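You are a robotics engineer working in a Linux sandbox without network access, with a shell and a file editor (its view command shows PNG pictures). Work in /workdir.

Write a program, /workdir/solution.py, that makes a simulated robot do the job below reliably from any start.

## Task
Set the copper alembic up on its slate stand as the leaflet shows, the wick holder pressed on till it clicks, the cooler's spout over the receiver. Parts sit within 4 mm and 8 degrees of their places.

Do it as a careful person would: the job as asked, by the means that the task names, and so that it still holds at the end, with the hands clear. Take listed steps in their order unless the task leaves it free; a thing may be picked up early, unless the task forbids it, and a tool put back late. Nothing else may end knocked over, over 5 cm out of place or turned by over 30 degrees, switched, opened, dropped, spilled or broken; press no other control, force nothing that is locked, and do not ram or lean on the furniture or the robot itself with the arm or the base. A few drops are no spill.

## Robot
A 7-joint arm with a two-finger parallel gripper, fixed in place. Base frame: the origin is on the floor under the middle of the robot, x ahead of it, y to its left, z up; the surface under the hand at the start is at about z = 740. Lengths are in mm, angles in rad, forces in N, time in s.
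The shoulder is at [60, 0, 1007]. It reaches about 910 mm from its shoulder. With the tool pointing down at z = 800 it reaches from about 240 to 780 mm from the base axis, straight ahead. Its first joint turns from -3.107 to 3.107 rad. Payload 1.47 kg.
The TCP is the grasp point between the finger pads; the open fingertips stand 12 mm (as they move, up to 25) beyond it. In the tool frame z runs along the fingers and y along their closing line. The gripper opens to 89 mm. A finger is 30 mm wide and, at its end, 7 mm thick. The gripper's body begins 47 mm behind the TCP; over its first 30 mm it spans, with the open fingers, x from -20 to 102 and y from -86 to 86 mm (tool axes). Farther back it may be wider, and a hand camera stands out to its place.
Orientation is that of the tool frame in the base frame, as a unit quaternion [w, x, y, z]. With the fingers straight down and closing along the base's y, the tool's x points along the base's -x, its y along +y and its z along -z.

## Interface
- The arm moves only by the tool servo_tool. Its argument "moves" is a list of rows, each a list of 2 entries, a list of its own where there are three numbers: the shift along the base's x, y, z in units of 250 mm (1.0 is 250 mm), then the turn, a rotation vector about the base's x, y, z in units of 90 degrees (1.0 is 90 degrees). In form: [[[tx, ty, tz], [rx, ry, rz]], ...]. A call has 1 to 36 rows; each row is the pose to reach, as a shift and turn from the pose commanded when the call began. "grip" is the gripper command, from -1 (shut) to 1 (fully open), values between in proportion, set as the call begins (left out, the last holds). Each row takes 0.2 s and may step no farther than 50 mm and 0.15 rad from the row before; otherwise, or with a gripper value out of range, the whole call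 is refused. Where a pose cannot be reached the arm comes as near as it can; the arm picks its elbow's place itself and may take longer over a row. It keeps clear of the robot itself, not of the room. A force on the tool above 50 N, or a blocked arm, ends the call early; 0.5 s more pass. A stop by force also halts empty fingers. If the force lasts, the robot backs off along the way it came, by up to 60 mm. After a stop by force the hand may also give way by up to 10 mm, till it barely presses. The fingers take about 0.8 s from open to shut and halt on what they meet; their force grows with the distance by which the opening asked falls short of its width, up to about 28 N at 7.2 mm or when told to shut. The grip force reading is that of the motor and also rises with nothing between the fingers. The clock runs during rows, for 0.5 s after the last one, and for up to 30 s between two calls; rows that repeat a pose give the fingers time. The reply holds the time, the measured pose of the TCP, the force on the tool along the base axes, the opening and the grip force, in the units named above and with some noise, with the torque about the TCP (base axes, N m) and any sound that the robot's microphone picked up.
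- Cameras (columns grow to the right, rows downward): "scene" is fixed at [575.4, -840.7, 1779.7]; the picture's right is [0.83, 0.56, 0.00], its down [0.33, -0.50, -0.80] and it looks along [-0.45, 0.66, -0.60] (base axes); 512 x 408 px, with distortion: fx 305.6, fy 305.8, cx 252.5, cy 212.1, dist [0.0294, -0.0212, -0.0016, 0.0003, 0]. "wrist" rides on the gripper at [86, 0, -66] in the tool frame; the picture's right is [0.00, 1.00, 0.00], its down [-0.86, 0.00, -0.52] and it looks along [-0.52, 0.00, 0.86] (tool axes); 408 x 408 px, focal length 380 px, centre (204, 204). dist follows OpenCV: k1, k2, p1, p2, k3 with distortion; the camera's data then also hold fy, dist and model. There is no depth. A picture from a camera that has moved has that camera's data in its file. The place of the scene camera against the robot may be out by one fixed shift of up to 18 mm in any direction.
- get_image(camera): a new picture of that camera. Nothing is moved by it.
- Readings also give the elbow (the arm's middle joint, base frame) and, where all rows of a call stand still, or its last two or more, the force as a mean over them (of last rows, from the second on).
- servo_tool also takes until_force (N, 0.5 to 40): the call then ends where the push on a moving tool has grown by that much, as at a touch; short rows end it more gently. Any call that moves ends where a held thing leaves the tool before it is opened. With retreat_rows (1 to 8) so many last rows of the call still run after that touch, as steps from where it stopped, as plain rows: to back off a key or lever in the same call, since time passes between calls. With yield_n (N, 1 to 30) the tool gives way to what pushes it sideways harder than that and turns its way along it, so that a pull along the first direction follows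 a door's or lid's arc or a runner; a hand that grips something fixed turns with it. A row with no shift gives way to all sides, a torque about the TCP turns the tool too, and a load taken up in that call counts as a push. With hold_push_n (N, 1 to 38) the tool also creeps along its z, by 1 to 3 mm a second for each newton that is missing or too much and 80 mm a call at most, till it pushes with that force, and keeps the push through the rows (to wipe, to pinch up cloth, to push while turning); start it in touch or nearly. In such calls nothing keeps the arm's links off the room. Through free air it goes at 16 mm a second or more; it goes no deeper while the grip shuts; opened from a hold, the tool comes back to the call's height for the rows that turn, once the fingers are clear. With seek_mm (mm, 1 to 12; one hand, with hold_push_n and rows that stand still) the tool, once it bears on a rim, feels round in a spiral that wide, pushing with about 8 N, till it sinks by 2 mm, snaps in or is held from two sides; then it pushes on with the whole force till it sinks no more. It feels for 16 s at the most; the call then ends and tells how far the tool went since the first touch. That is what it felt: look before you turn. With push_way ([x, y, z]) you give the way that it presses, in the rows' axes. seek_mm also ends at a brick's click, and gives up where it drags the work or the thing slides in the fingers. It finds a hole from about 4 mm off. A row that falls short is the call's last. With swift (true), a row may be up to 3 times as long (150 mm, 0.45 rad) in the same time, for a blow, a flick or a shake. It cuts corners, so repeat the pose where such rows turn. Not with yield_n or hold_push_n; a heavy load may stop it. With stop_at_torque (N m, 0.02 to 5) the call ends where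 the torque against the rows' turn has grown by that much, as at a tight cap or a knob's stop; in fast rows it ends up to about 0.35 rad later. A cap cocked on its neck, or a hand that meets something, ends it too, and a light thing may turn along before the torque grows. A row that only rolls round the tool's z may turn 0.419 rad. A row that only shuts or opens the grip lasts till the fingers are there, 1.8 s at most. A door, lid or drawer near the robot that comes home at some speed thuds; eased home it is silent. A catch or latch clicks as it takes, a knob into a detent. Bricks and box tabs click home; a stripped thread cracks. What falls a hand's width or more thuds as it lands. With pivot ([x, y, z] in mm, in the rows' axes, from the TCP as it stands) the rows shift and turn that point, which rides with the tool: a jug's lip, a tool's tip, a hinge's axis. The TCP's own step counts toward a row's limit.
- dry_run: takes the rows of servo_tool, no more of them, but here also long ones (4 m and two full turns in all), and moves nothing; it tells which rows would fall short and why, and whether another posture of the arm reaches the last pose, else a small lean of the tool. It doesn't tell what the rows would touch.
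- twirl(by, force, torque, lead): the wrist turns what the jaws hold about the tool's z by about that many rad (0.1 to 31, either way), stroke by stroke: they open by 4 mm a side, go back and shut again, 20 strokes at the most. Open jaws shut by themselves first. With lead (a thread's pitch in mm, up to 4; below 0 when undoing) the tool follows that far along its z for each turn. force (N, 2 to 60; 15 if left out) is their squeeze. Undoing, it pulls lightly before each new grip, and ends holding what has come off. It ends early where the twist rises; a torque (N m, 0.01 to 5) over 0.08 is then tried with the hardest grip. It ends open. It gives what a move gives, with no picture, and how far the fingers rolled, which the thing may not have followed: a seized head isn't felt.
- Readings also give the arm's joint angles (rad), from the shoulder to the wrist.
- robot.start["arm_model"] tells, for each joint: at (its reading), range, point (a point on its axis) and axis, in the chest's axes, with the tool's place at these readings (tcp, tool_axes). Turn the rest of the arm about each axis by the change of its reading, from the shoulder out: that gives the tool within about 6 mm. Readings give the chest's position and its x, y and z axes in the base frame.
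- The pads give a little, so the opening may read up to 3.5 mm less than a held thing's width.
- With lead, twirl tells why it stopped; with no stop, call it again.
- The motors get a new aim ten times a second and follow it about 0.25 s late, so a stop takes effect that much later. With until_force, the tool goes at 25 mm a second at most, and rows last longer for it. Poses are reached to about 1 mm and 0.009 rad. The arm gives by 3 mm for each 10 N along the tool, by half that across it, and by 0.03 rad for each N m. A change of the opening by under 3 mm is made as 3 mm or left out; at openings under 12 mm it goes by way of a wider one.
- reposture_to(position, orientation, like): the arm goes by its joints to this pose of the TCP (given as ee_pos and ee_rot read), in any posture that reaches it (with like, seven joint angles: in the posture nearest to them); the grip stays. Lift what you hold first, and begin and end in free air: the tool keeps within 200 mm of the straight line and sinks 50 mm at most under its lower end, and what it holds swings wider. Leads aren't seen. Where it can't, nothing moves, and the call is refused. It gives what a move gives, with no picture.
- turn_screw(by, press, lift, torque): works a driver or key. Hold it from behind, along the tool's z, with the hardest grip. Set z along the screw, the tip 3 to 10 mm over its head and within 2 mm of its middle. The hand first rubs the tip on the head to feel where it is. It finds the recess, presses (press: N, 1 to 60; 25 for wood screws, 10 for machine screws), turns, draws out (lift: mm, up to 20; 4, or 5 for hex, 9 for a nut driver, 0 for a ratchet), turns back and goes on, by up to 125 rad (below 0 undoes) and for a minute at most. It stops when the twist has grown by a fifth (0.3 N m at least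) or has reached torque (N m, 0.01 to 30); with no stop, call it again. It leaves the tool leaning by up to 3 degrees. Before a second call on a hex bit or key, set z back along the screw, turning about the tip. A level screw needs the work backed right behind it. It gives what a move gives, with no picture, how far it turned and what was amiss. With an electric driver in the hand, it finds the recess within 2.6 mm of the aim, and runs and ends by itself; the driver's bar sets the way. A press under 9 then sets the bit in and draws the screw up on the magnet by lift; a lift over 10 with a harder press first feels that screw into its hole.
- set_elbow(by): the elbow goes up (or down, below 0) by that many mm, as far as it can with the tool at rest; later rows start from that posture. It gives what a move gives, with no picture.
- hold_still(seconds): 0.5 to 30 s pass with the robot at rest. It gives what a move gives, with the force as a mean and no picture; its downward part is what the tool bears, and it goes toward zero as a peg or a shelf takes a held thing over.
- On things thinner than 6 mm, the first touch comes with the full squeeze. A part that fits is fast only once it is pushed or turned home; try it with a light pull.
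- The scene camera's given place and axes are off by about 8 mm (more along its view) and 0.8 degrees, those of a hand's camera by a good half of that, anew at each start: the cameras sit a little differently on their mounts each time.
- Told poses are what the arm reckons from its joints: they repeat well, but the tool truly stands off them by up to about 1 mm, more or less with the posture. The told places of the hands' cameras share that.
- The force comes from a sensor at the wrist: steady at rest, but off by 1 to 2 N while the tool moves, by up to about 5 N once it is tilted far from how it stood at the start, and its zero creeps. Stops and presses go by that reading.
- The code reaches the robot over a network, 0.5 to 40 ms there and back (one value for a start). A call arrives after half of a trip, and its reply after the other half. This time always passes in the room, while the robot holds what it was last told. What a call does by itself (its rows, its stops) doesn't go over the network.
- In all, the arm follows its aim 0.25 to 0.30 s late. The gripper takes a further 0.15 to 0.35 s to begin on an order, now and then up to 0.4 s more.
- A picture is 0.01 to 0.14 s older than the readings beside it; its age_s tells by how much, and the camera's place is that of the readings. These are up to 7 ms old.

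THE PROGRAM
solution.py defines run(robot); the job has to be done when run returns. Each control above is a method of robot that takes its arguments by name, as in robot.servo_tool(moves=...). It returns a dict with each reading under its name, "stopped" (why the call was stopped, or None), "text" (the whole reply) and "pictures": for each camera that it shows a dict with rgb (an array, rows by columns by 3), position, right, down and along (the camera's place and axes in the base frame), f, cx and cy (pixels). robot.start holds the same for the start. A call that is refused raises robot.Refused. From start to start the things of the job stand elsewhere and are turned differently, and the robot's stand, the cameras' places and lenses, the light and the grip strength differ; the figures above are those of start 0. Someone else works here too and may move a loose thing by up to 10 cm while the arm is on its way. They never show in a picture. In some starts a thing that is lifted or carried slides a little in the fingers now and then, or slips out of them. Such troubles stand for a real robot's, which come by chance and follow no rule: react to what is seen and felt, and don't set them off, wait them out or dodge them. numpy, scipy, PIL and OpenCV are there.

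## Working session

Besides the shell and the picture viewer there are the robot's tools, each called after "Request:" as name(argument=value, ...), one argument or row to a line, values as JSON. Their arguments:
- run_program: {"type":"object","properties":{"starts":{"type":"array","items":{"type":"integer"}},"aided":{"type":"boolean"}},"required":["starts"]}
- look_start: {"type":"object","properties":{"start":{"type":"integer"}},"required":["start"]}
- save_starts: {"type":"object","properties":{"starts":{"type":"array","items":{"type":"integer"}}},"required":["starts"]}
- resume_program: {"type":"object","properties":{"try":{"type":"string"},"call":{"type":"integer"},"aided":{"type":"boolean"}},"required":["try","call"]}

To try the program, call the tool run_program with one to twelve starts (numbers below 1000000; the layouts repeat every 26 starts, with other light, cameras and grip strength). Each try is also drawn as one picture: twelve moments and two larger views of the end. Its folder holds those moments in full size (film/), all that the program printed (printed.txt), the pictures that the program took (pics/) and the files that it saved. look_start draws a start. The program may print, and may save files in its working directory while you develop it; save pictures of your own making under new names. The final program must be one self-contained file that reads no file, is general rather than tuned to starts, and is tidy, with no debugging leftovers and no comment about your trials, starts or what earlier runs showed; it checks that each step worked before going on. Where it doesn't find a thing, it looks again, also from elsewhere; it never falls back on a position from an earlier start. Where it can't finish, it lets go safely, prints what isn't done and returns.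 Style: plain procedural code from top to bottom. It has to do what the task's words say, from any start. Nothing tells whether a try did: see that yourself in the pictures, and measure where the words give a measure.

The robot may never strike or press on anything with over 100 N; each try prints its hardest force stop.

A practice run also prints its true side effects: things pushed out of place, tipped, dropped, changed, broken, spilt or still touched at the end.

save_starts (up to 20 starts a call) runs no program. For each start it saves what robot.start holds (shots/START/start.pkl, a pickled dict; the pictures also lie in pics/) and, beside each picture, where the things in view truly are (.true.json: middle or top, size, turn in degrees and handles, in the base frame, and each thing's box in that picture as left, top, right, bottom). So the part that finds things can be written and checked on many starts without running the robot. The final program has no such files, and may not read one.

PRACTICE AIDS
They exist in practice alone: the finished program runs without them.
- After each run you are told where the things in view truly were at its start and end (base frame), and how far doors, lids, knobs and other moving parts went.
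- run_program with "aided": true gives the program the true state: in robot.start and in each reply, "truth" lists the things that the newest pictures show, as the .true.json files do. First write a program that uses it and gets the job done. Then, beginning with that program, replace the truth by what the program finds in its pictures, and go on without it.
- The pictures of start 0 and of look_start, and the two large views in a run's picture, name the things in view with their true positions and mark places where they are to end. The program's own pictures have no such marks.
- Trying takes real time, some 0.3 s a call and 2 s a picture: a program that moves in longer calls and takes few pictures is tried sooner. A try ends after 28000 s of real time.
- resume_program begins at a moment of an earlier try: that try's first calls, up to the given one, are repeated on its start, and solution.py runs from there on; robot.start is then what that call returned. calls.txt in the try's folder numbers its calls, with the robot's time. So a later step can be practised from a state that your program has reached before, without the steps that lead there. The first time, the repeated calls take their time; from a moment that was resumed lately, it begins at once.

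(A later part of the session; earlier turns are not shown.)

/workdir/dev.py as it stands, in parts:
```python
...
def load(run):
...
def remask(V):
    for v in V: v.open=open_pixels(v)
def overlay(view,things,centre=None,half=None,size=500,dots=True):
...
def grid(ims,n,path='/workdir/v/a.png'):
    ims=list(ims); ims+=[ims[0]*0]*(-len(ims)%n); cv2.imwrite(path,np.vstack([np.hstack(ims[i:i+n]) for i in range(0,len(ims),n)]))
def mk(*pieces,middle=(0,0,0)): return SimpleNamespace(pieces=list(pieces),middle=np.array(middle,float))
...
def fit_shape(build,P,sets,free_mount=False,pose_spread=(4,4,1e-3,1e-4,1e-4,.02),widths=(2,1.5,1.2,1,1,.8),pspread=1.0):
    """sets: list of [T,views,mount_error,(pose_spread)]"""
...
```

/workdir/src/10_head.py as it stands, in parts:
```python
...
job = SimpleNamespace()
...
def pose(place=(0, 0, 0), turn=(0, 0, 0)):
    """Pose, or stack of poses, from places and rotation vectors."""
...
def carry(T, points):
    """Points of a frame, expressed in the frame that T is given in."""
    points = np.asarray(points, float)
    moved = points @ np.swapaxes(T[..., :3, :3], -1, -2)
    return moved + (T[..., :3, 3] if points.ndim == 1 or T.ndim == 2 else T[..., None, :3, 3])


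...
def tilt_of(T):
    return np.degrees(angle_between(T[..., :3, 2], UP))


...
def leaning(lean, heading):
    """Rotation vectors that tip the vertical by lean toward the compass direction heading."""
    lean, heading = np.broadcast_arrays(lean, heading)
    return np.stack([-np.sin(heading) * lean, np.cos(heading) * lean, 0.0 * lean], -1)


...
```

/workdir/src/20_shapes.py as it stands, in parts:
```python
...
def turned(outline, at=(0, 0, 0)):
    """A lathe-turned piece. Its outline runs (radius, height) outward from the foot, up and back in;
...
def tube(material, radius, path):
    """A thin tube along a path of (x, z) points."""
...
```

View /workdir/v/b.png

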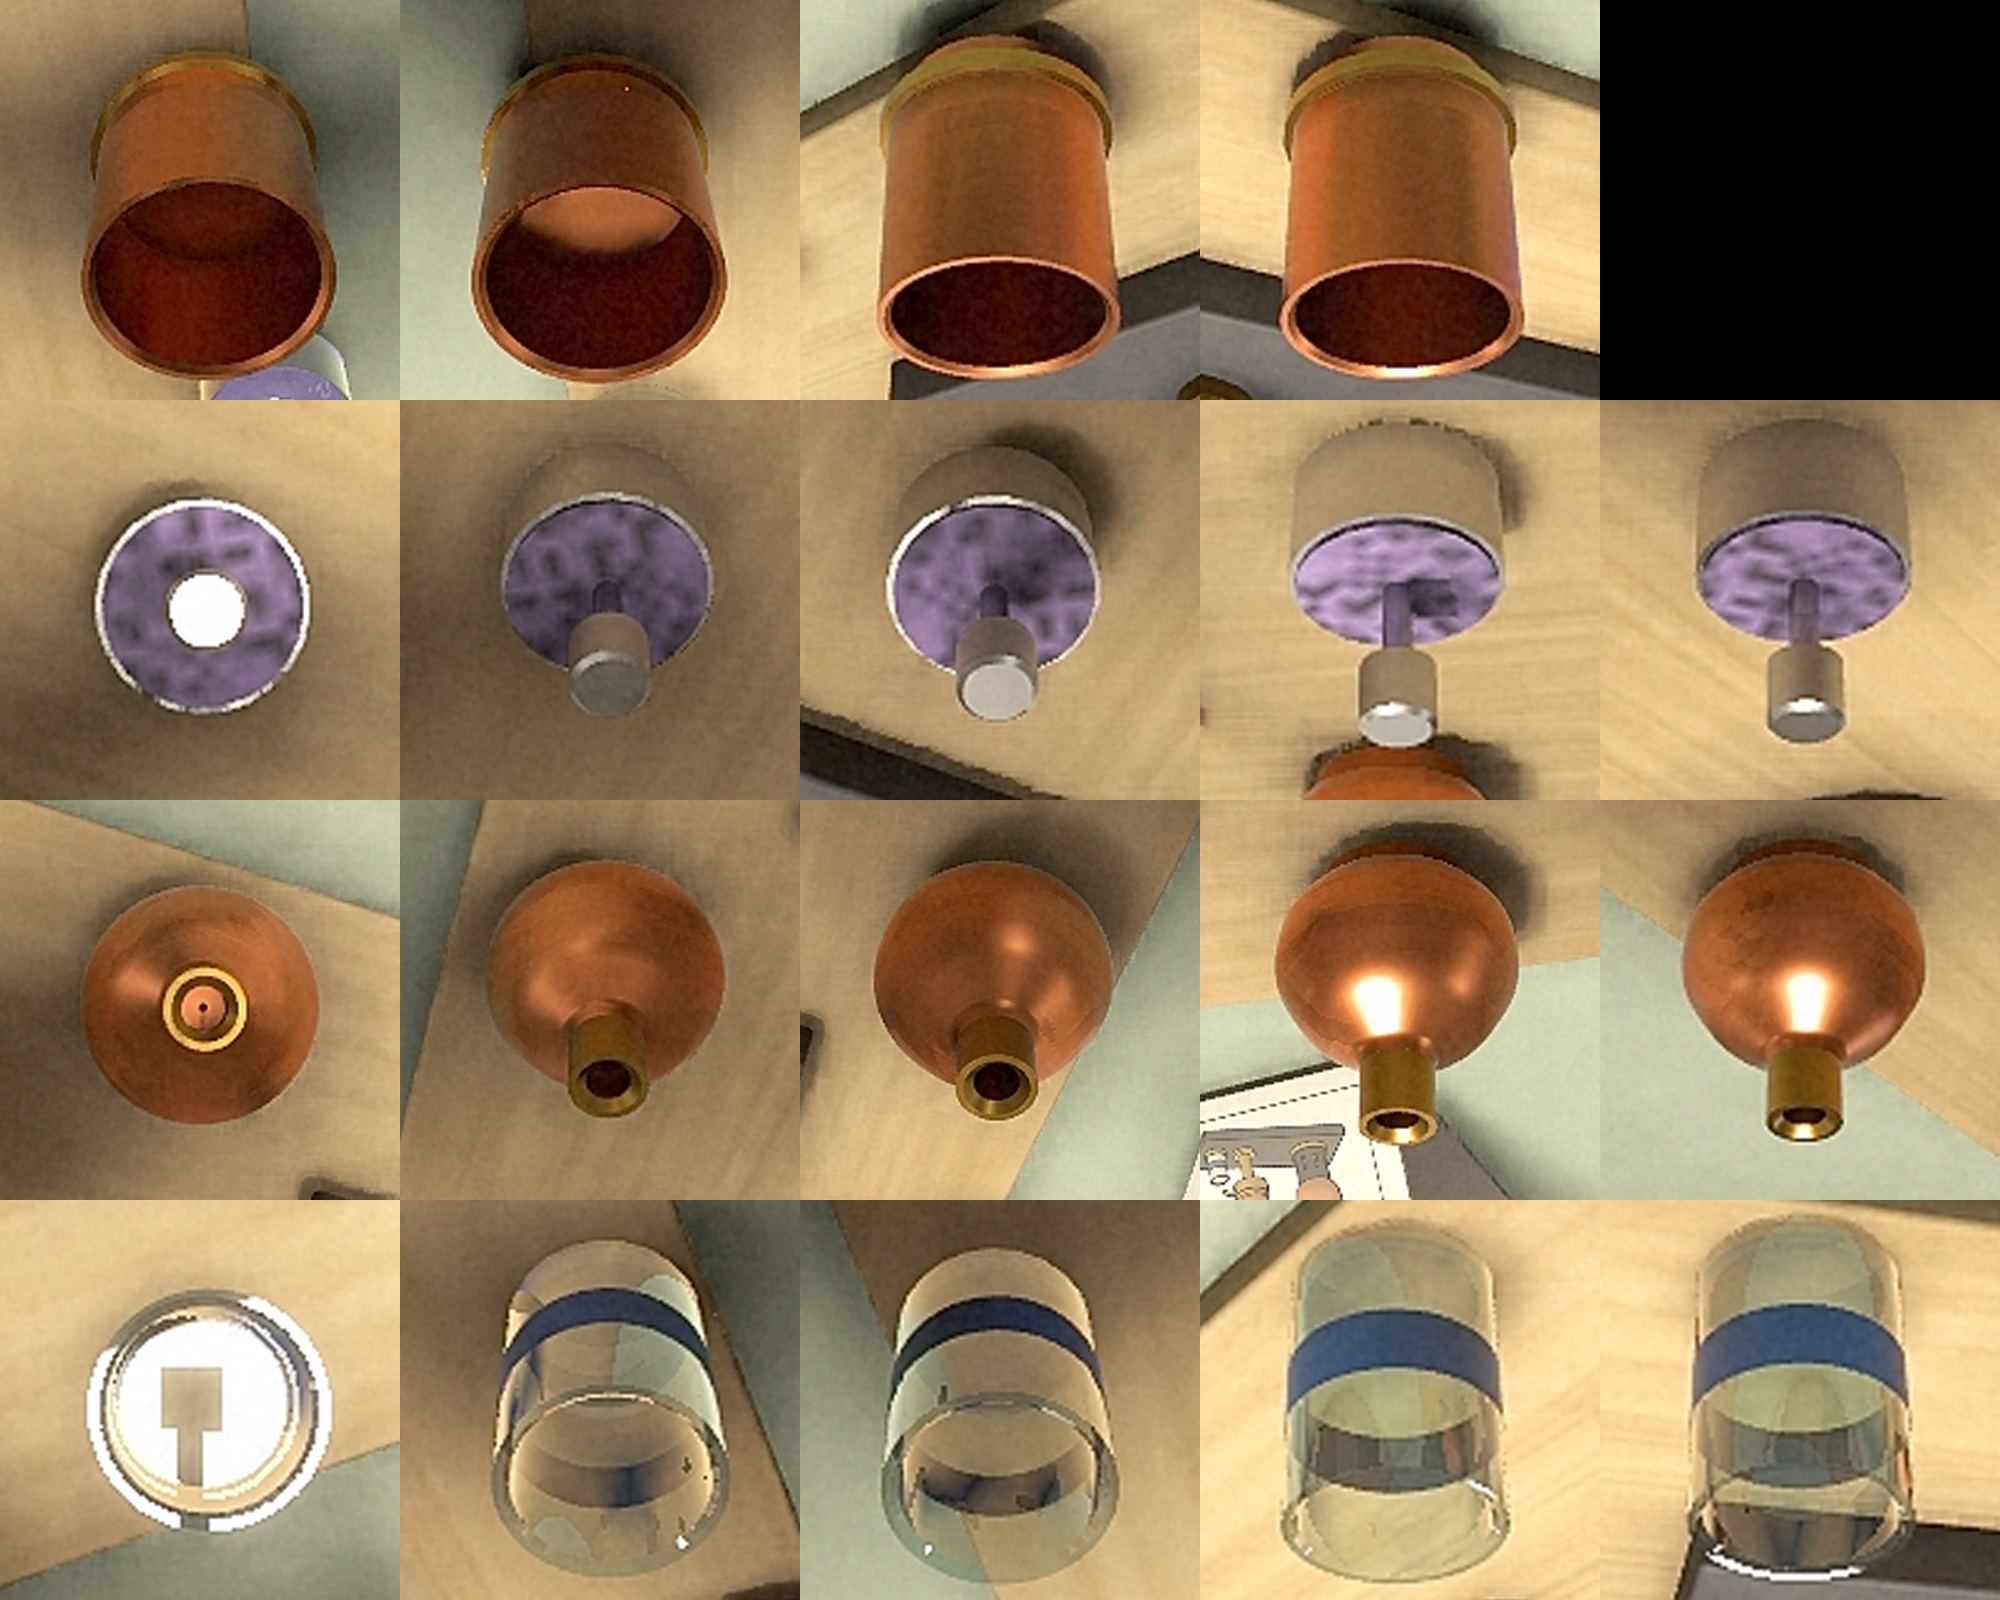

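View /workdir/v/c.png

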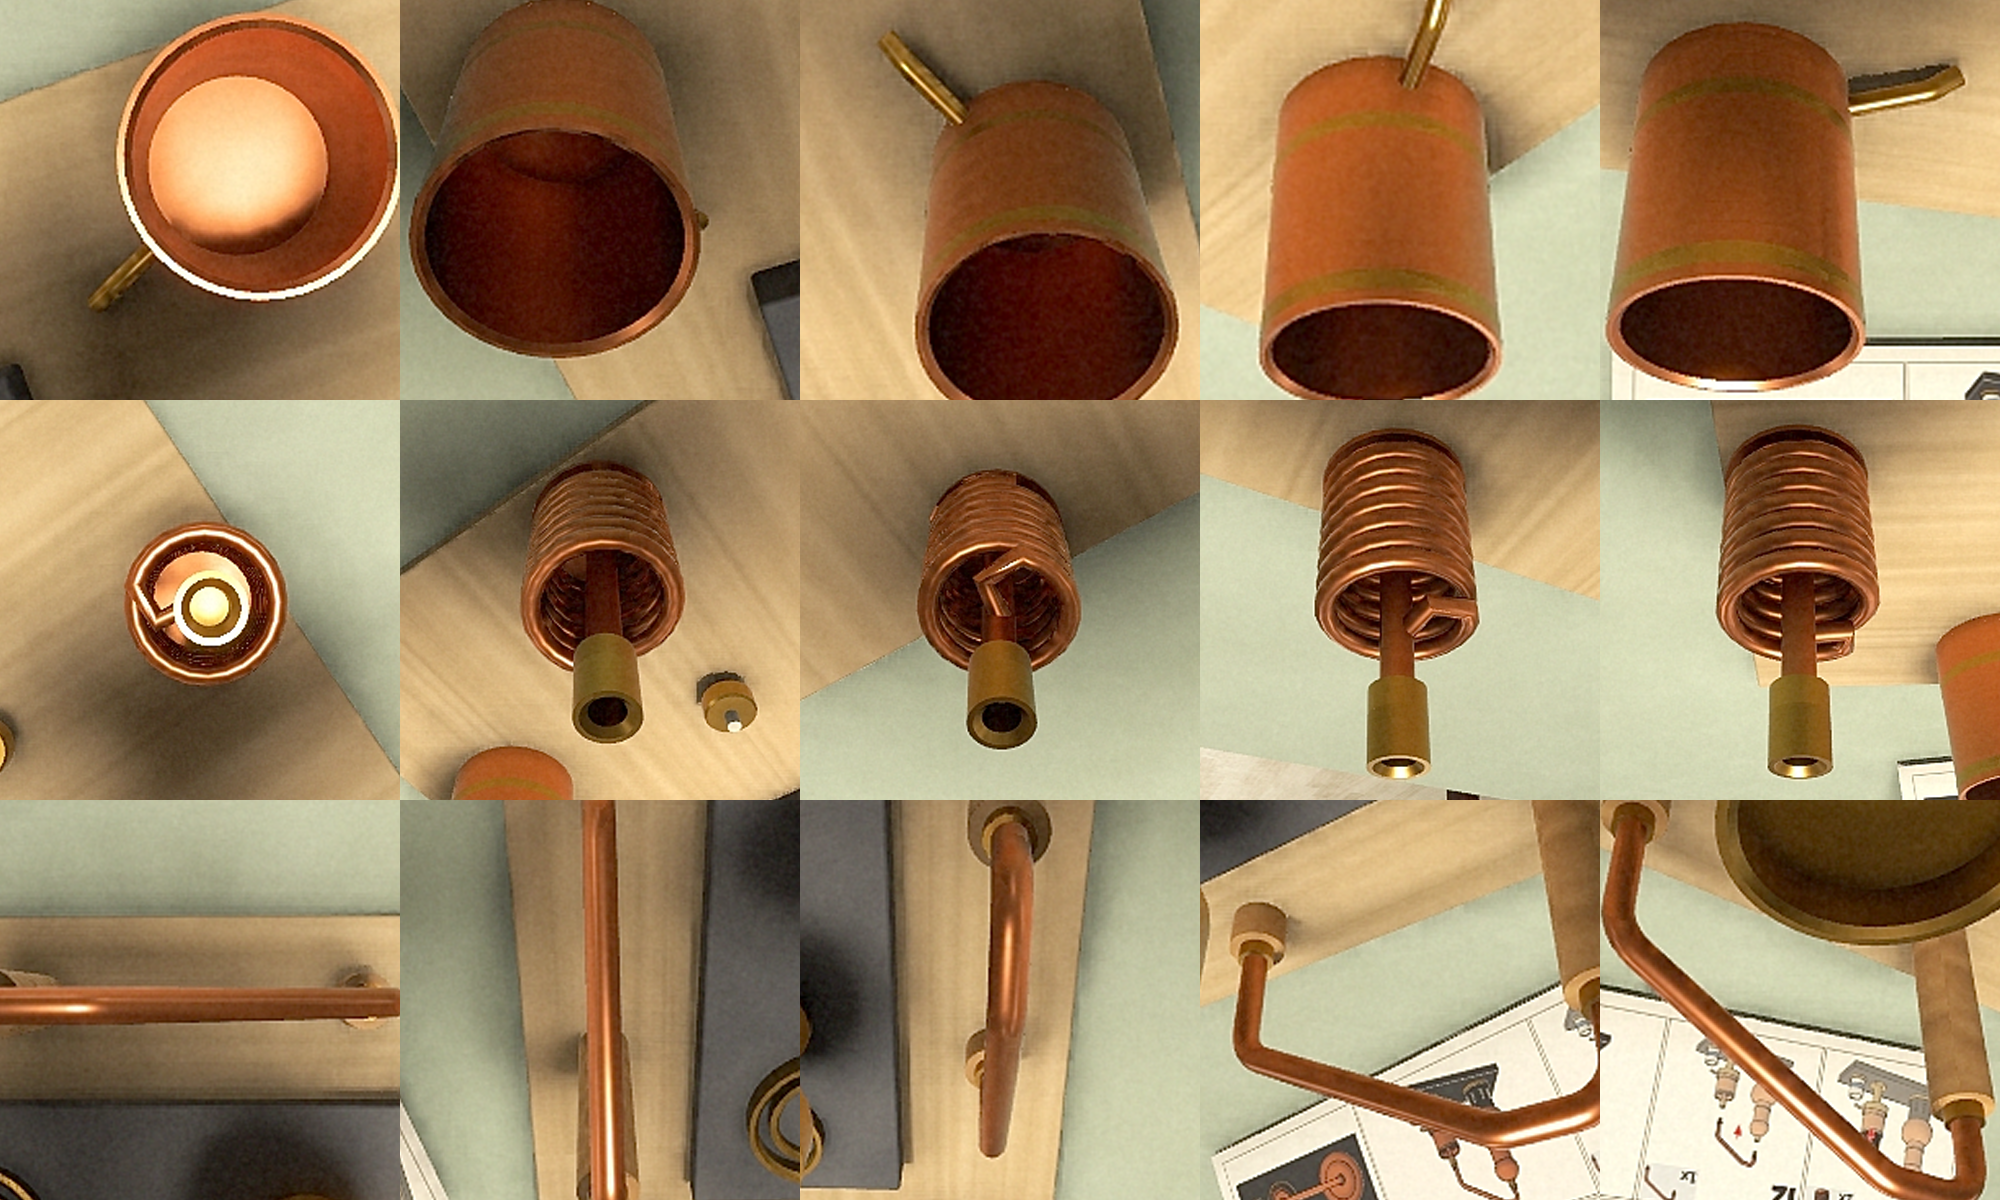

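View /workdir/v/a.png

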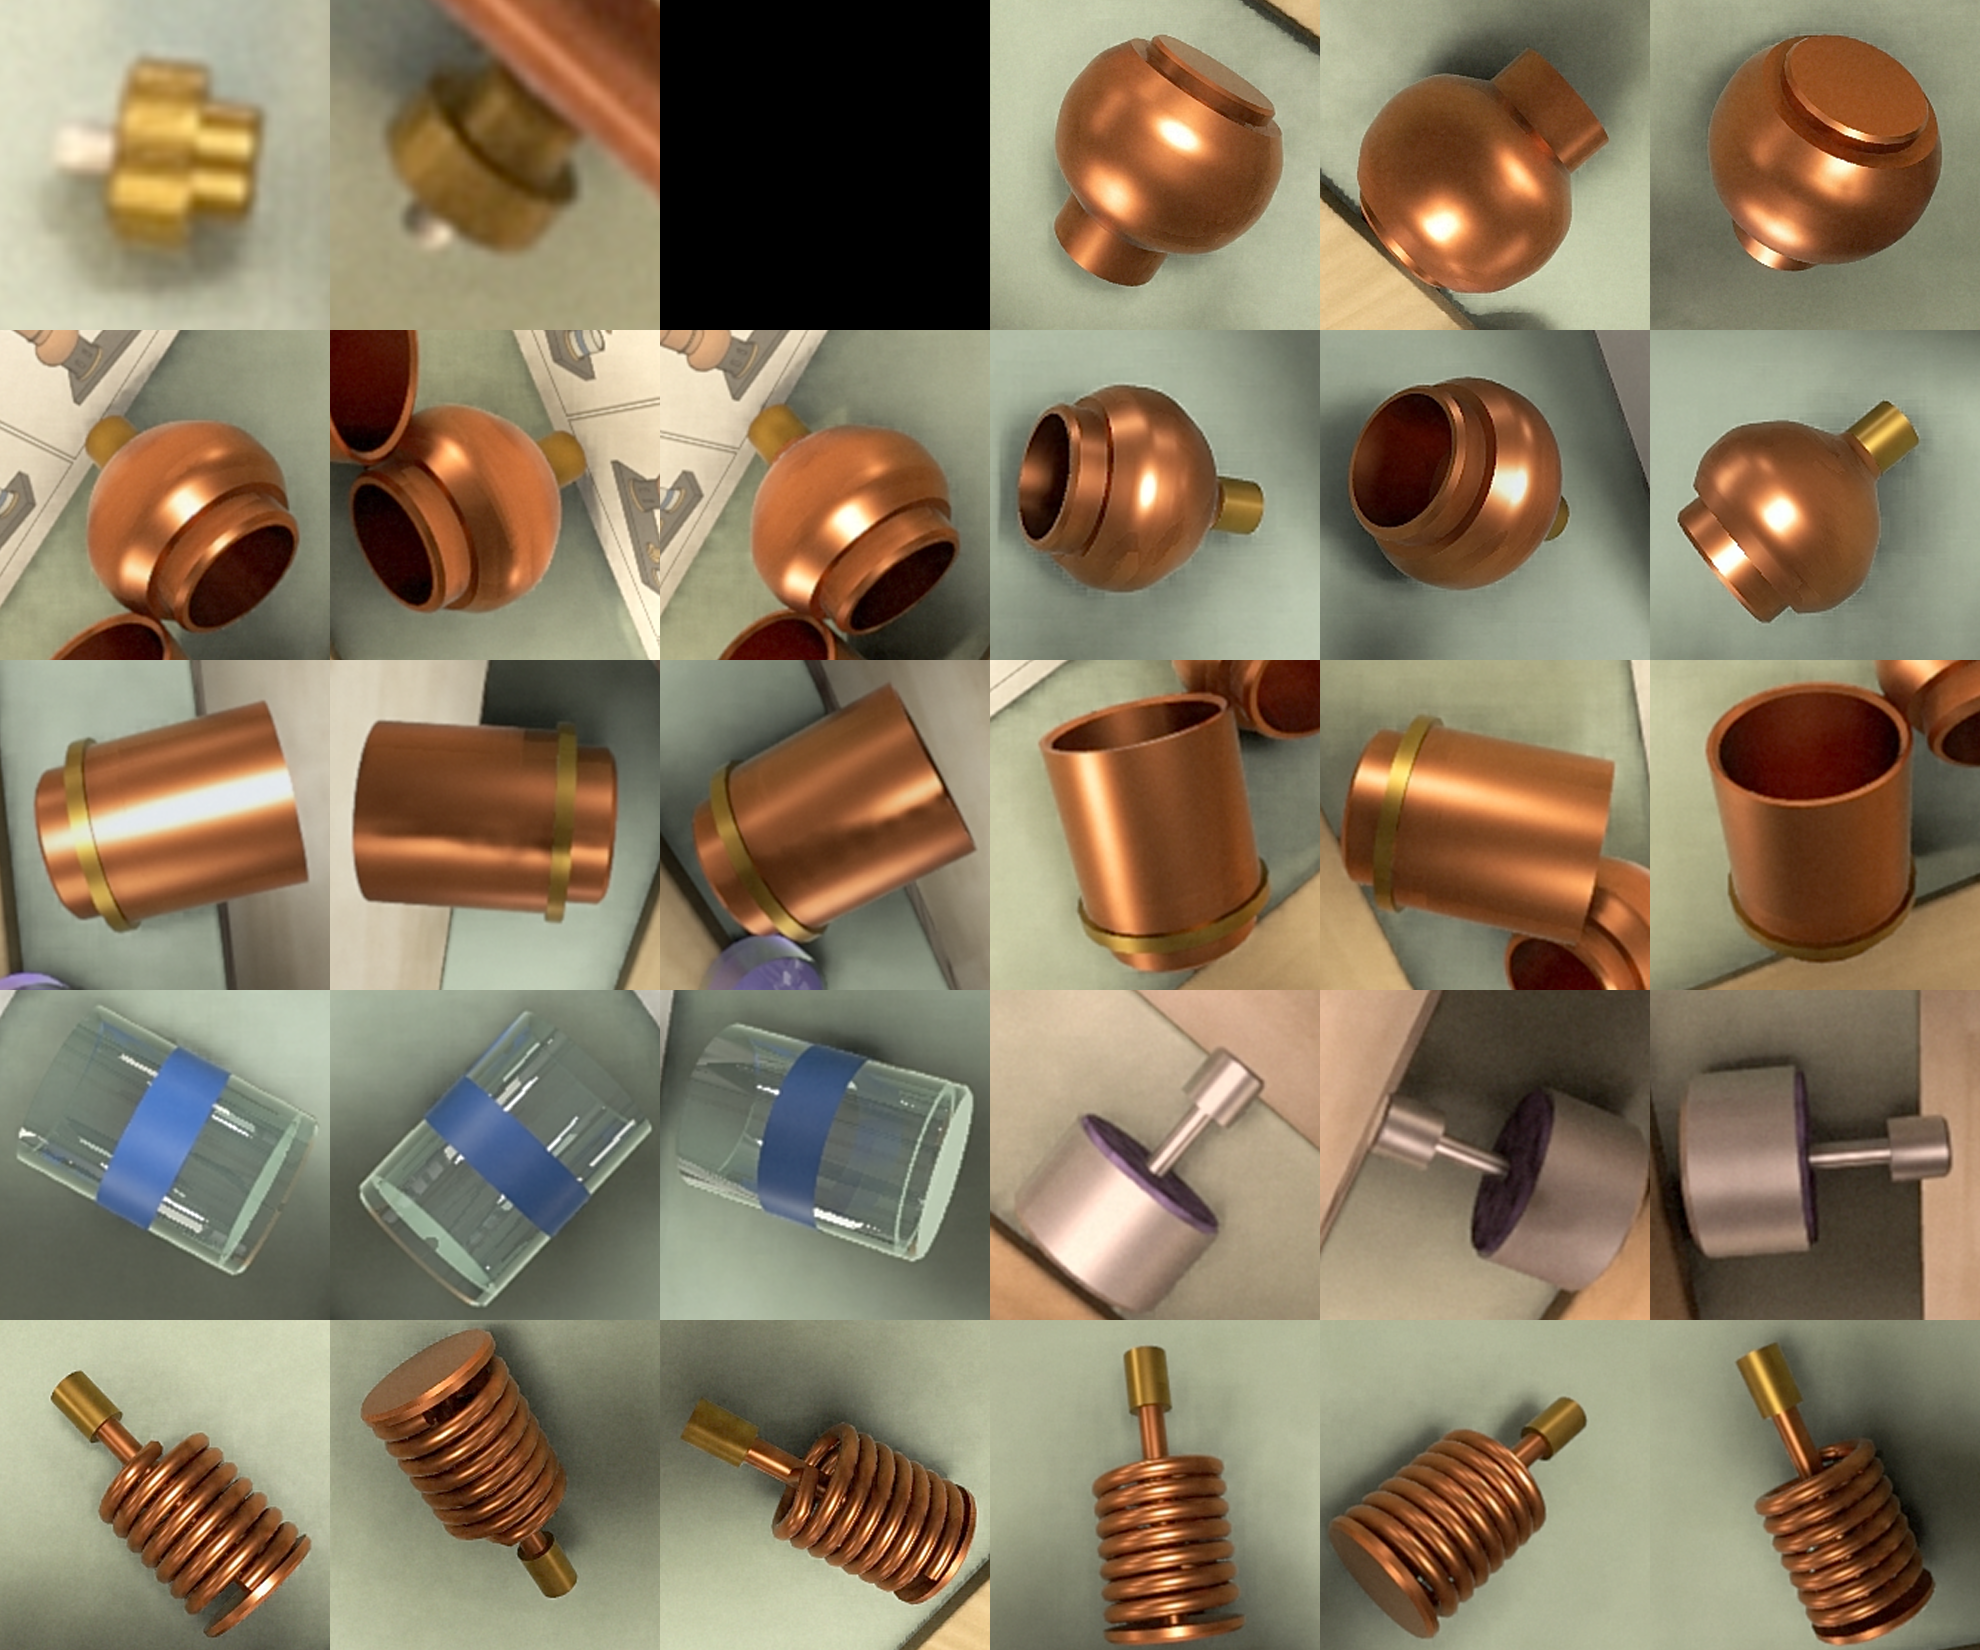

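```bash
cd /workdir && cat > shapefit.py <<'E'
exec(open('/workdir/dev.py').read())
ME=pickle.load(open('v/me.pkl','rb')); ME['006_start0']=ME['007_start0']
def B(f,h): return lambda **P: mk(*f(SimpleNamespace(**P)),middle=(0,0,h/2))
D={}
D['holder']=(B(lambda p:[turned(['b',(0,0),(p.pr-.8,0),(p.pr,.8),(p.pr,p.z1),(p.r,p.z1),(p.r,p.z2-p.c),(p.r-p.c,p.z2),(p.w,p.z2),'w',(p.w,p.h),(0,p.h)])],23),dict(pr=6.5,z1=8,r=11,z2=17,c=1,w=2.5,h=23))
D['burner']=(B(lambda p:[turned(['g',(0,0),(p.r,0),(p.r,p.z1),(p.nr,p.z2),(p.nr,p.h),(p.hr,p.h),(p.hr,p.z2),(0,p.z2)])],32),dict(r=20,z1=18,nr=10,z2=24,h=32,hr=7))
D['stove']=(B(lambda p:[turned(['k',(p.ri,0),(p.r,0),(p.r,p.h),(p.ri+p.c,p.h),(p.ri,p.h-p.c),(p.ri,0)])],64),dict(r=28,ri=25,h=64,c=1.5))
D['boiler']=(B(lambda p:[turned(['c',(0,0),(p.sr-p.sc,0),(p.sr,p.sc),(p.sr,p.z1),(p.r1,p.z1),(p.r2,14),(p.r3,22),(p.r4,30),(p.r5,38),(p.r6,46),(p.r7,54),(p.r8,60),(p.r9,p.z2-2),(p.nr,p.z2),(p.nr,p.h),(p.ri+p.c,p.h),(p.ri,p.h-p.c),(p.ri,p.z2),(0,p.z2)])],82),dict(sr=24,sc=1.5,z1=6,r1=30,r2=36,r3=40.5,r4=43,r5=43,r6=41,r7=37,r8=32,r9=27,z2=66,nr=23.5,h=82,ri=21,c=1.5))
D['column']=(B(lambda p:[turned(['c',(0,0),(p.sr-p.sc,0),(p.sr,p.sc),(p.sr,p.z1),'b',(p.fr,p.z1),(p.fr,p.z2),(p.r,p.z2),'c',(p.r,p.h),(p.ri+p.c,p.h),(p.ri,p.h-p.c),(p.ri,p.fz),(0,p.fz)])],58),dict(sr=20,sc=1.5,z1=8,fr=25,z2=12,r=23.2,h=58,ri=20.8,c=1.3,fz=12))
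D['insert']=(B(lambda p:[turned(['s',(0,0),(p.r-p.sc,0),(p.r,p.sc),(p.r,p.z1),(p.pr,p.z1),'p',(p.pr,p.z2),(p.st,p.z2),'s',(p.st,p.z3),(p.k,p.z3),(p.k,p.h-p.c),(p.k-p.c,p.h),(0,p.h)])],52),dict(r=19,sc=1.2,z1=22,pr=18,z2=23.5,st=2.5,z3=40,k=6,h=52,c=1))
D['dome']=(B(lambda p:[turned(['c',(0,12),(p.ri,12),(p.ri,0),(p.sr-p.sc,0),(p.sr,p.sc),(p.sr,p.z1),(p.r1,p.z1),(p.r2,15),(p.r3,21),(p.r4,27),(p.r5,33),(p.r6,39),(p.r7,45),(p.r8,49),(p.r9,p.z2),(p.k,p.z2),'b',(p.k,p.h),(p.hr+p.c,p.h),(p.hr,p.h-p.c),(p.hr,p.z2),(0,p.z2)])],66),dict(ri=17,sr=20,sc=1.5,z1=9,r1=23,r2=26.5,r3=28,r4=27.5,r5=25,r6=20,r7=14,r8=10,r9=8.5,z2=53,k=7.5,h=66,hr=4.5,c=1.8))
D['receiver']=(B(lambda p:[turned(['g',(0,0),(p.r,0),(p.r,p.z1),'u',(p.r,p.z2),'g',(p.r,p.h),(p.ri,p.h),(p.ri,3),(0,3)])],50),dict(r=18,z1=21,z2=31,h=50,ri=16))
D['cooler']=(B(lambda p:[turned(['c',(0,0),(p.r-p.sc,0),(p.r,p.sc),(p.r,p.z1),'b',(p.r,p.z2),'c',(p.r,p.z3),'b',(p.r,p.z4),'c',(p.r,p.h),(p.ri+p.c,p.h),(p.ri,p.h-p.c),(p.ri,p.fz),(0,p.fz)]),tube('b',p.tr,[(29,p.t0),(p.tx,p.t1),(p.ex,p.t2)])],74),dict(r=29,sc=1.2,z1=17,z2=21,z3=64,z4=68,h=74,ri=26,c=1.5,fz=4,tr=2.5,t0=10,tx=52,t1=7,ex=57.5,t2=2.5))
D['coil']=(B(lambda p:[turned(['c',(0,0),(p.r0-1,0),(p.r0,1),(p.r0,p.z0),(p.r,p.z0+3),(p.r,p.z1-3),(p.r-1,p.z1-1),(p.r-3,p.z1),(p.r-6,p.z1-3),(p.st,p.z1-3),(p.st,p.z2),'b',(p.k,p.z2),(p.k,p.h),(p.hr+p.c,p.h),(p.hr,p.h-p.c),(p.hr,p.z2+4),(0,p.z2+4)])],104),dict(r0=24.5,z0=4,r=24.5,z1=64,st=4.5,z2=84,k=7.5,h=104,hr=4.5,c=1.8))
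RUNS={}
for run in ME:
    if run[:3]!='007':
        V,T=load(run); job.mount_error=ME[run]; RUNS[run]=([v for v in V if v.name in D],T); remask(RUNS[run][0])
def init_pose(n,m,t,W):
    c=np.array(t['centre']); mid=m.middle+([15,0,0] if n=='cooler' else 0)
    if not t['tilt']:
        return fit(m,pose(c,[0,0,np.radians(t['yaw'])])@pose(-mid),W,[3,3,1,0,0,.05*(n=='cooler')])
    res=[]
    for h in np.radians(np.arange(0,360,20)):
        res.append(fit(m,pose(c,leaning(np.radians(t['tilt']),h))@pose(-mid),W,[3,3,2,.15,.15,.15],rounds=(10,-2)))
    T=max(res,key=lambda r:r[1])[0]
    return fit(m,T,W,[2,2,2,.08,.08,.08])
ims=[]
for n in sys.argv[1:]:
    build,P=D[n]; m=build(**P); sets=[]
    for run,(V,T) in RUNS.items():
        W=[v for v in V if v.name==n]
        if not W or (n=='cooler' and T[n]['tilt']): continue
        job.mount_error=ME[run]; t=W[-1].truth[n]
        X,s=init_pose(n,m,t,W); print(n,run,round(s,3),carry(X,m.middle)-t['centre'],round(tilt_of(X),1),t['tilt'])
        sets.append([X,W,ME[run],(2,2,2,.03,.03,.03) if t['tilt'] else (2,2,.3,1e-4,1e-4,.03)])
    P=fit_shape(build,P,sets,pspread=.7); m=build(**P); row=[]
    for k,(X,W,me,_) in enumerate(sets):
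        job.mount_error=me
        for v in (W[1::2] if k==0 else W[:1] if len(sets)>3 else W): row.append(overlay(v,[(m,X)],carry(X,m.middle),np.linalg.norm(RUNS['006_start0'][1][n]['size'][1:])/2+3,400))
    row=row[:5]; ims+=row+[row[0]*0]*(5-len(row))
grid(ims,5)
E
time python3 shapefit.py holder burner stove boiler
```

```text
holder 010_start21 0.371 [ 0.97 -0.91 -0.49] 87.3 90
holder 006_start0 0.454 [ 0.25 -1.25 -0.19] 0.0 0
support 0.441 {'pr': 6.48, 'z1': 7.89, 'r': 11.02, 'z2': 16.73, 'c': 1.03, 'w': 2.78, 'h': 23.53}
burner 010_start24 0.368 [ 0.95 -0.6   1.17] 35.6 35
burner 010_start7 0.311 [-1.27 -0.59  0.85] 30.1 32
burner 010_start18 0.32 [-0.77  0.09 -2.66] 33.5 35
burner 010_start13 0.383 [-0.18  1.23 -0.92] 30.9 32
burner 006_start0 0.377 [ 0.25 -0.74  1.16] 0.0 0
support 0.357 {'r': 20.01, 'z1': 17.48, 'nr': 10.09, 'z2': 23.86, 'h': 31.78, 'hr': 7.39}
stove 010_start21 0.346 [ 0.88 -0.55  2.68] 17.6 18
stove 010_start24 0.34 [ 0.98 -0.74  1.96] 20.0 21
stove 006_start0 0.372 [-0.62 -2.38  0.89] 0.0 0
support 0.376 {'r': 28.24, 'ri': 25.28, 'h': 64.06, 'c': 1.39}
boiler 010_start24 0.353 [ 0.9  -1.26  0.62] 106.8 106
boiler 006_start0 0.359 [-0.14 -0.55 -0.16] 0.0 0
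support 0.422 {'sr': 25.08, 'sc': 1.59, 'z1': 5.99, 'r1': 30.91, 'r2': 36.38, 'r3': 40.26, 'r4': 42.08, 'r5': 41.85, 'r6': 39.89, 'r7': 36.39, 'r8': 31.99, 'r9': 27.0, 'z2': 65.85, 'nr': 22.99, 'h': 82.41, 'ri': 21.14, 'c': 1.82}
real	0m7.939s
user	0m11.999s
sys	0m0.691s
```

View /workdir/v/a.png

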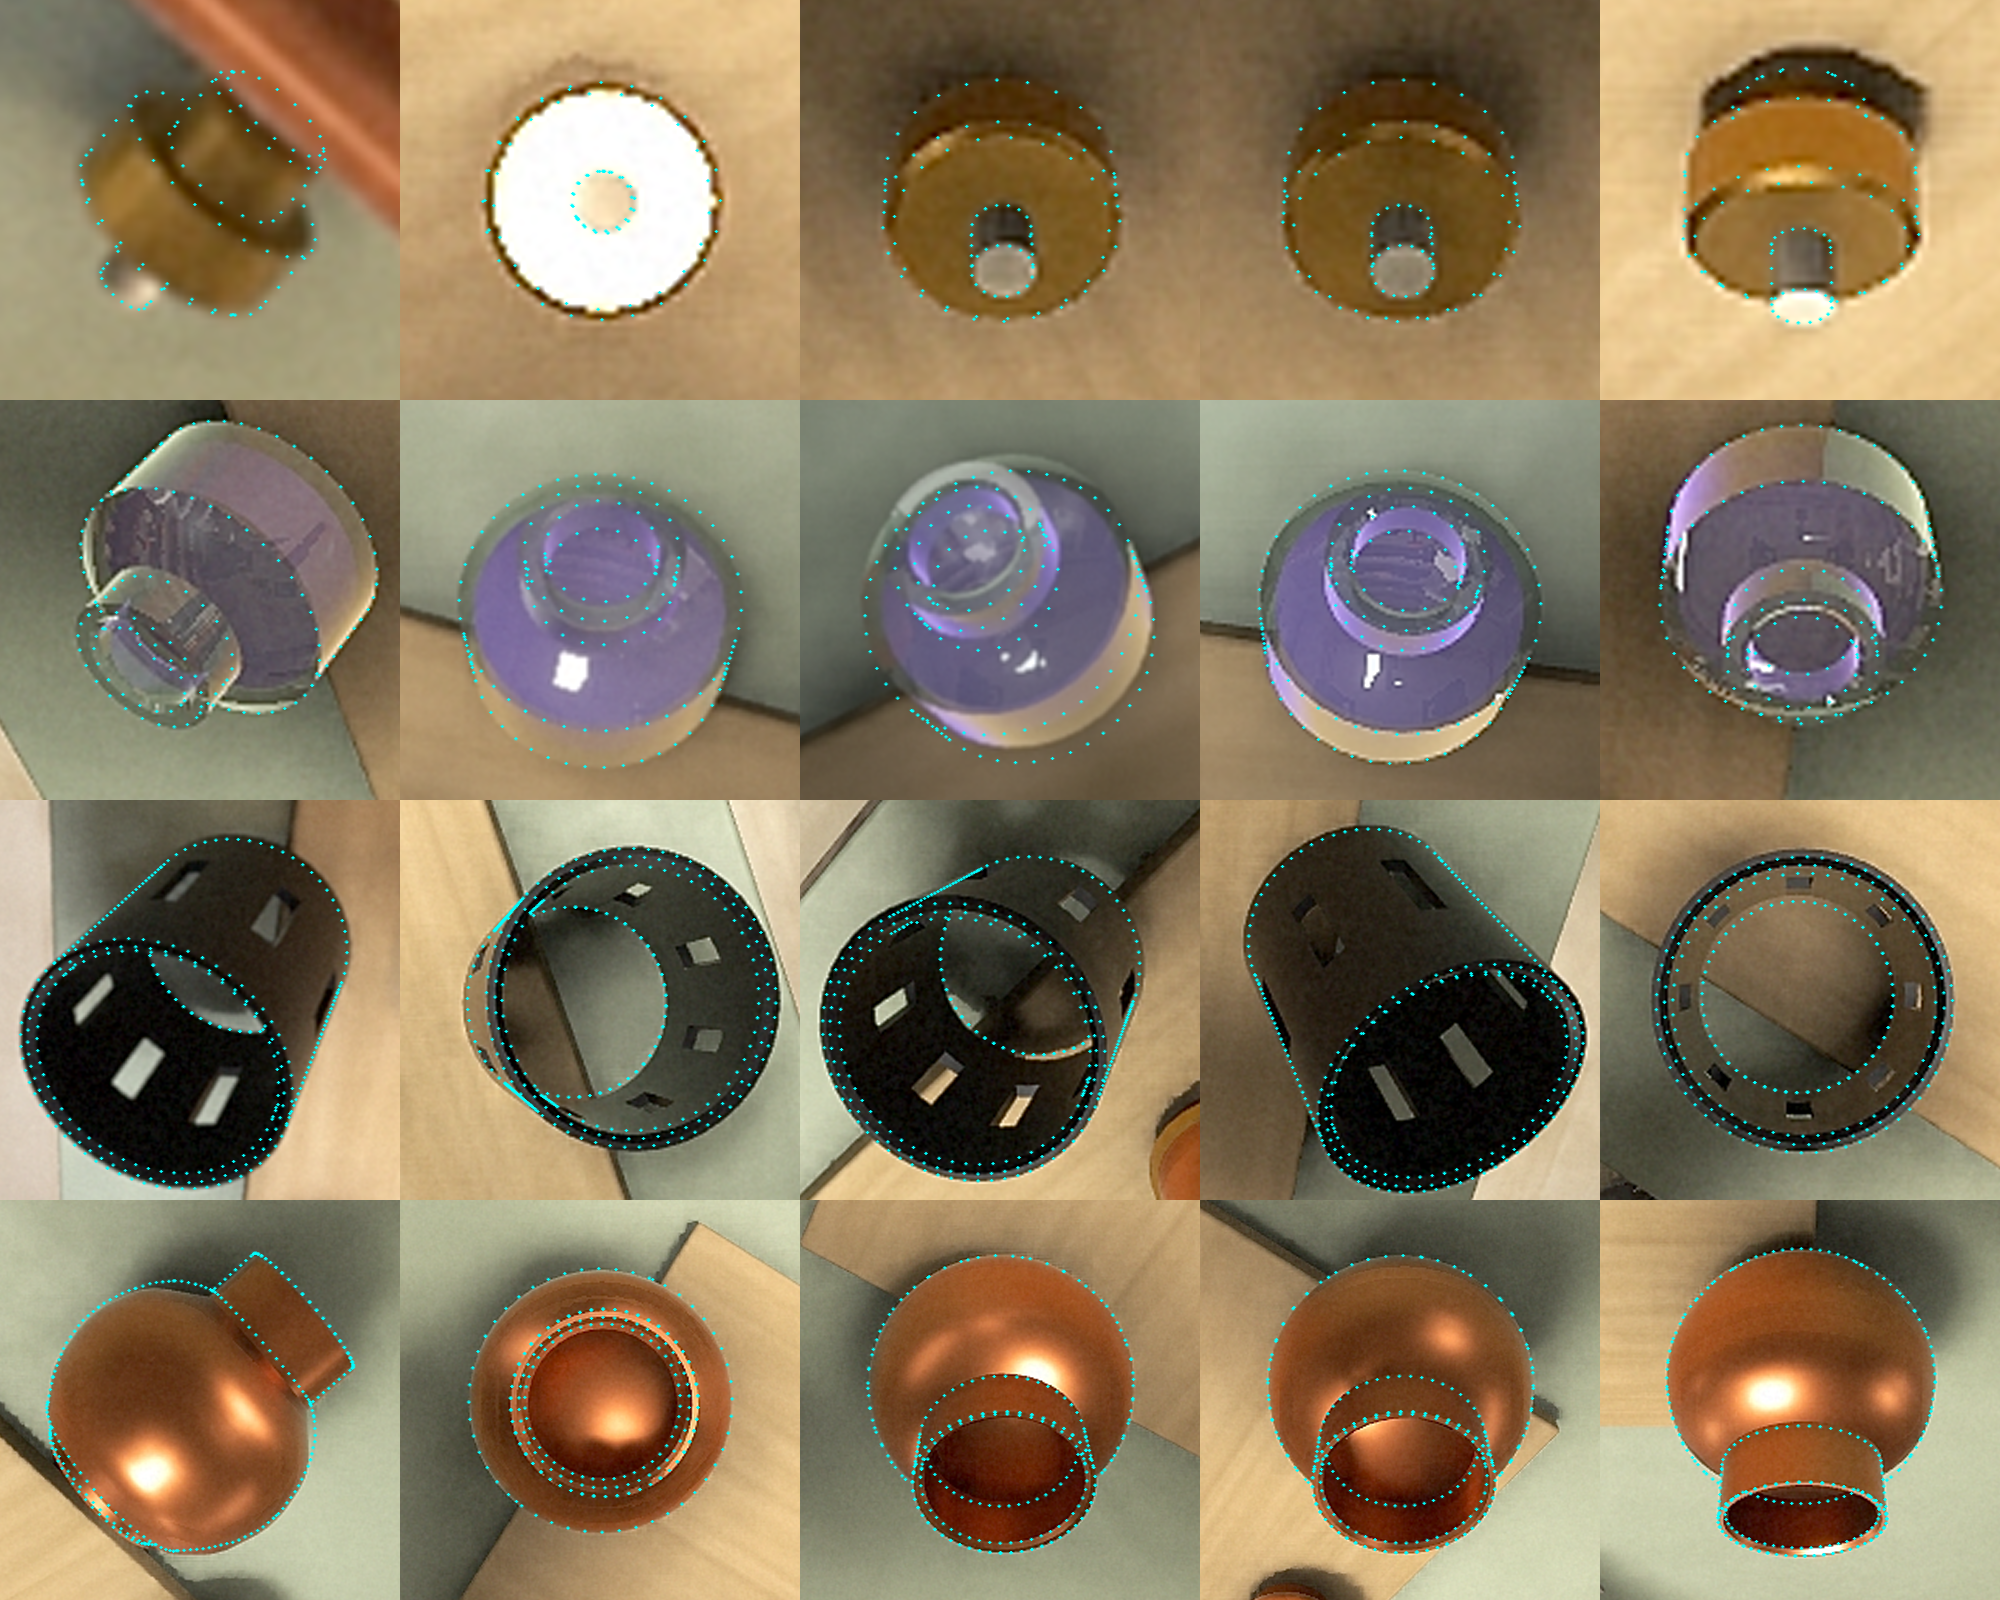

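```bash
cd /workdir && sed -i 's/P=fit_shape(build,P,sets,pspread=.7)/P=fit_shape(build,P,sets,pspread=1.5,widths=(3,3,2.5,2,1.5,1.2,1,1))/' shapefit.py && time python3 shapefit.py column insert dome receiver && cp v/a.png v/b.png && python3 shapefit.py cooler coil boiler
```

```text
column 010_start7 0.378 [-1.44 -1.01 -0.49] 60.0 59
column 010_start18 0.339 [ 0.17 -2.09 -5.52] 96.0 94
column 006_start0 0.421 [-0.02 -0.96  0.4 ] 0.0 0
support 0.434 {'sr': 19.5, 'sc': 1.04, 'z1': 9.57, 'fr': 24.83, 'z2': 13.65, 'r': 22.84, 'h': 58.32, 'ri': 20.39, 'c': 1.76, 'fz': 11.77}
insert 010_start21 0.271 [ 2.12 -0.99  0.74] 0.0 0
insert 010_start24 0.397 [ 0.95 -0.46  0.97] 30.9 32
insert 010_start2 0.381 [ 2.27 -1.   -0.93] 34.7 35
insert 006_start0 0.441 [-0.13 -1.22  0.36] 0.0 0
support 0.388 {'r': 19.12, 'sc': 0.91, 'z1': 22.12, 'pr': 18.0, 'z2': 23.29, 'st': 2.38, 'z3': 40.02, 'k': 6.5, 'h': 51.99, 'c': 1.05}
dome 010_start7 0.381 [-1.79 -0.64 -0.6 ] 117.2 118
dome 010_start13 0.421 [ 0.39  0.89 -0.12] 119.2 120
dome 006_start0 0.435 [-0.66 -1.33  0.61] 0.0 0
support 0.442 {'ri': 16.72, 'sr': 19.73, 'sc': 1.4, 'z1': 8.88, 'r1': 22.86, 'r2': 27.25, 'r3': 28.07, 'r4': 28.23, 'r5': 25.63, 'r6': 21.81, 'r7': 15.29, 'r8': 10.21, 'r9': 8.21, 'z2': 51.67, 'k': 8.07, 'h': 65.77, 'hr': 4.6, 'c': 1.99}
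receiver 010_start2 0.357 [ 2.26 -1.61 -1.78] 91.2 91
receiver 006_start0 0.412 [-0.51 -1.13  0.37] 0.0 0
support 0.422 {'r': 18.15, 'z1': 20.18, 'z2': 31.95, 'h': 50.03, 'ri': 15.45}
cooler 006_start0 0.404 [13.69 -6.26  0.26] 0.0 0
support 0.431 {'r': 28.92, 'sc': 0.97, 'z1': 19.41, 'z2': 19.58, 'z3': 65.59, 'z4': 65.69, 'h': 73.78, 'ri': 26.06, 'c': 1.47, 'fz': 4.26, 'tr': 2.8, 't0': 9.5, 'tx': 52.01, 't1': 7.2, 'ex': 57.65, 't2': 2.66}
coil 010_start24 0.33 [ 1.38 -0.32  0.94] 89.9 91
coil 010_start7 0.303 [-1.56  0.2   0.02] 90.4 91
coil 006_start0 0.368 [-0.45 -1.35  0.15] 0.0 0
support 0.378 {'r0': 24.46, 'z0': 4.15, 'r': 24.34, 'z1': 62.93, 'st': 4.87, 'z2': 82.22, 'k': 8.06, 'h': 104.27, 'hr': 4.55, 'c': 2.06}
boiler 010_start24 0.353 [ 0.9  -1.26  0.62] 106.8 106
boiler 006_start0 0.359 [-0.14 -0.55 -0.16] 0.0 0
support 0.452 {'sr': 25.24, 'sc': 1.66, 'z1': 6.11, 'r1': 31.05, 'r2': 37.32, 'r3': 40.27, 'r4': 41.84, 'r5': 41.62, 'r6': 39.77, 'r7': 35.6, 'r8': 29.2, 'r9': 26.68, 'z2': 64.06, 'nr': 22.91, 'h': 82.14, 'ri': 20.94, 'c': 1.95}
real	0m11.193s
user	0m16.680s
sys	0m0.656s
```

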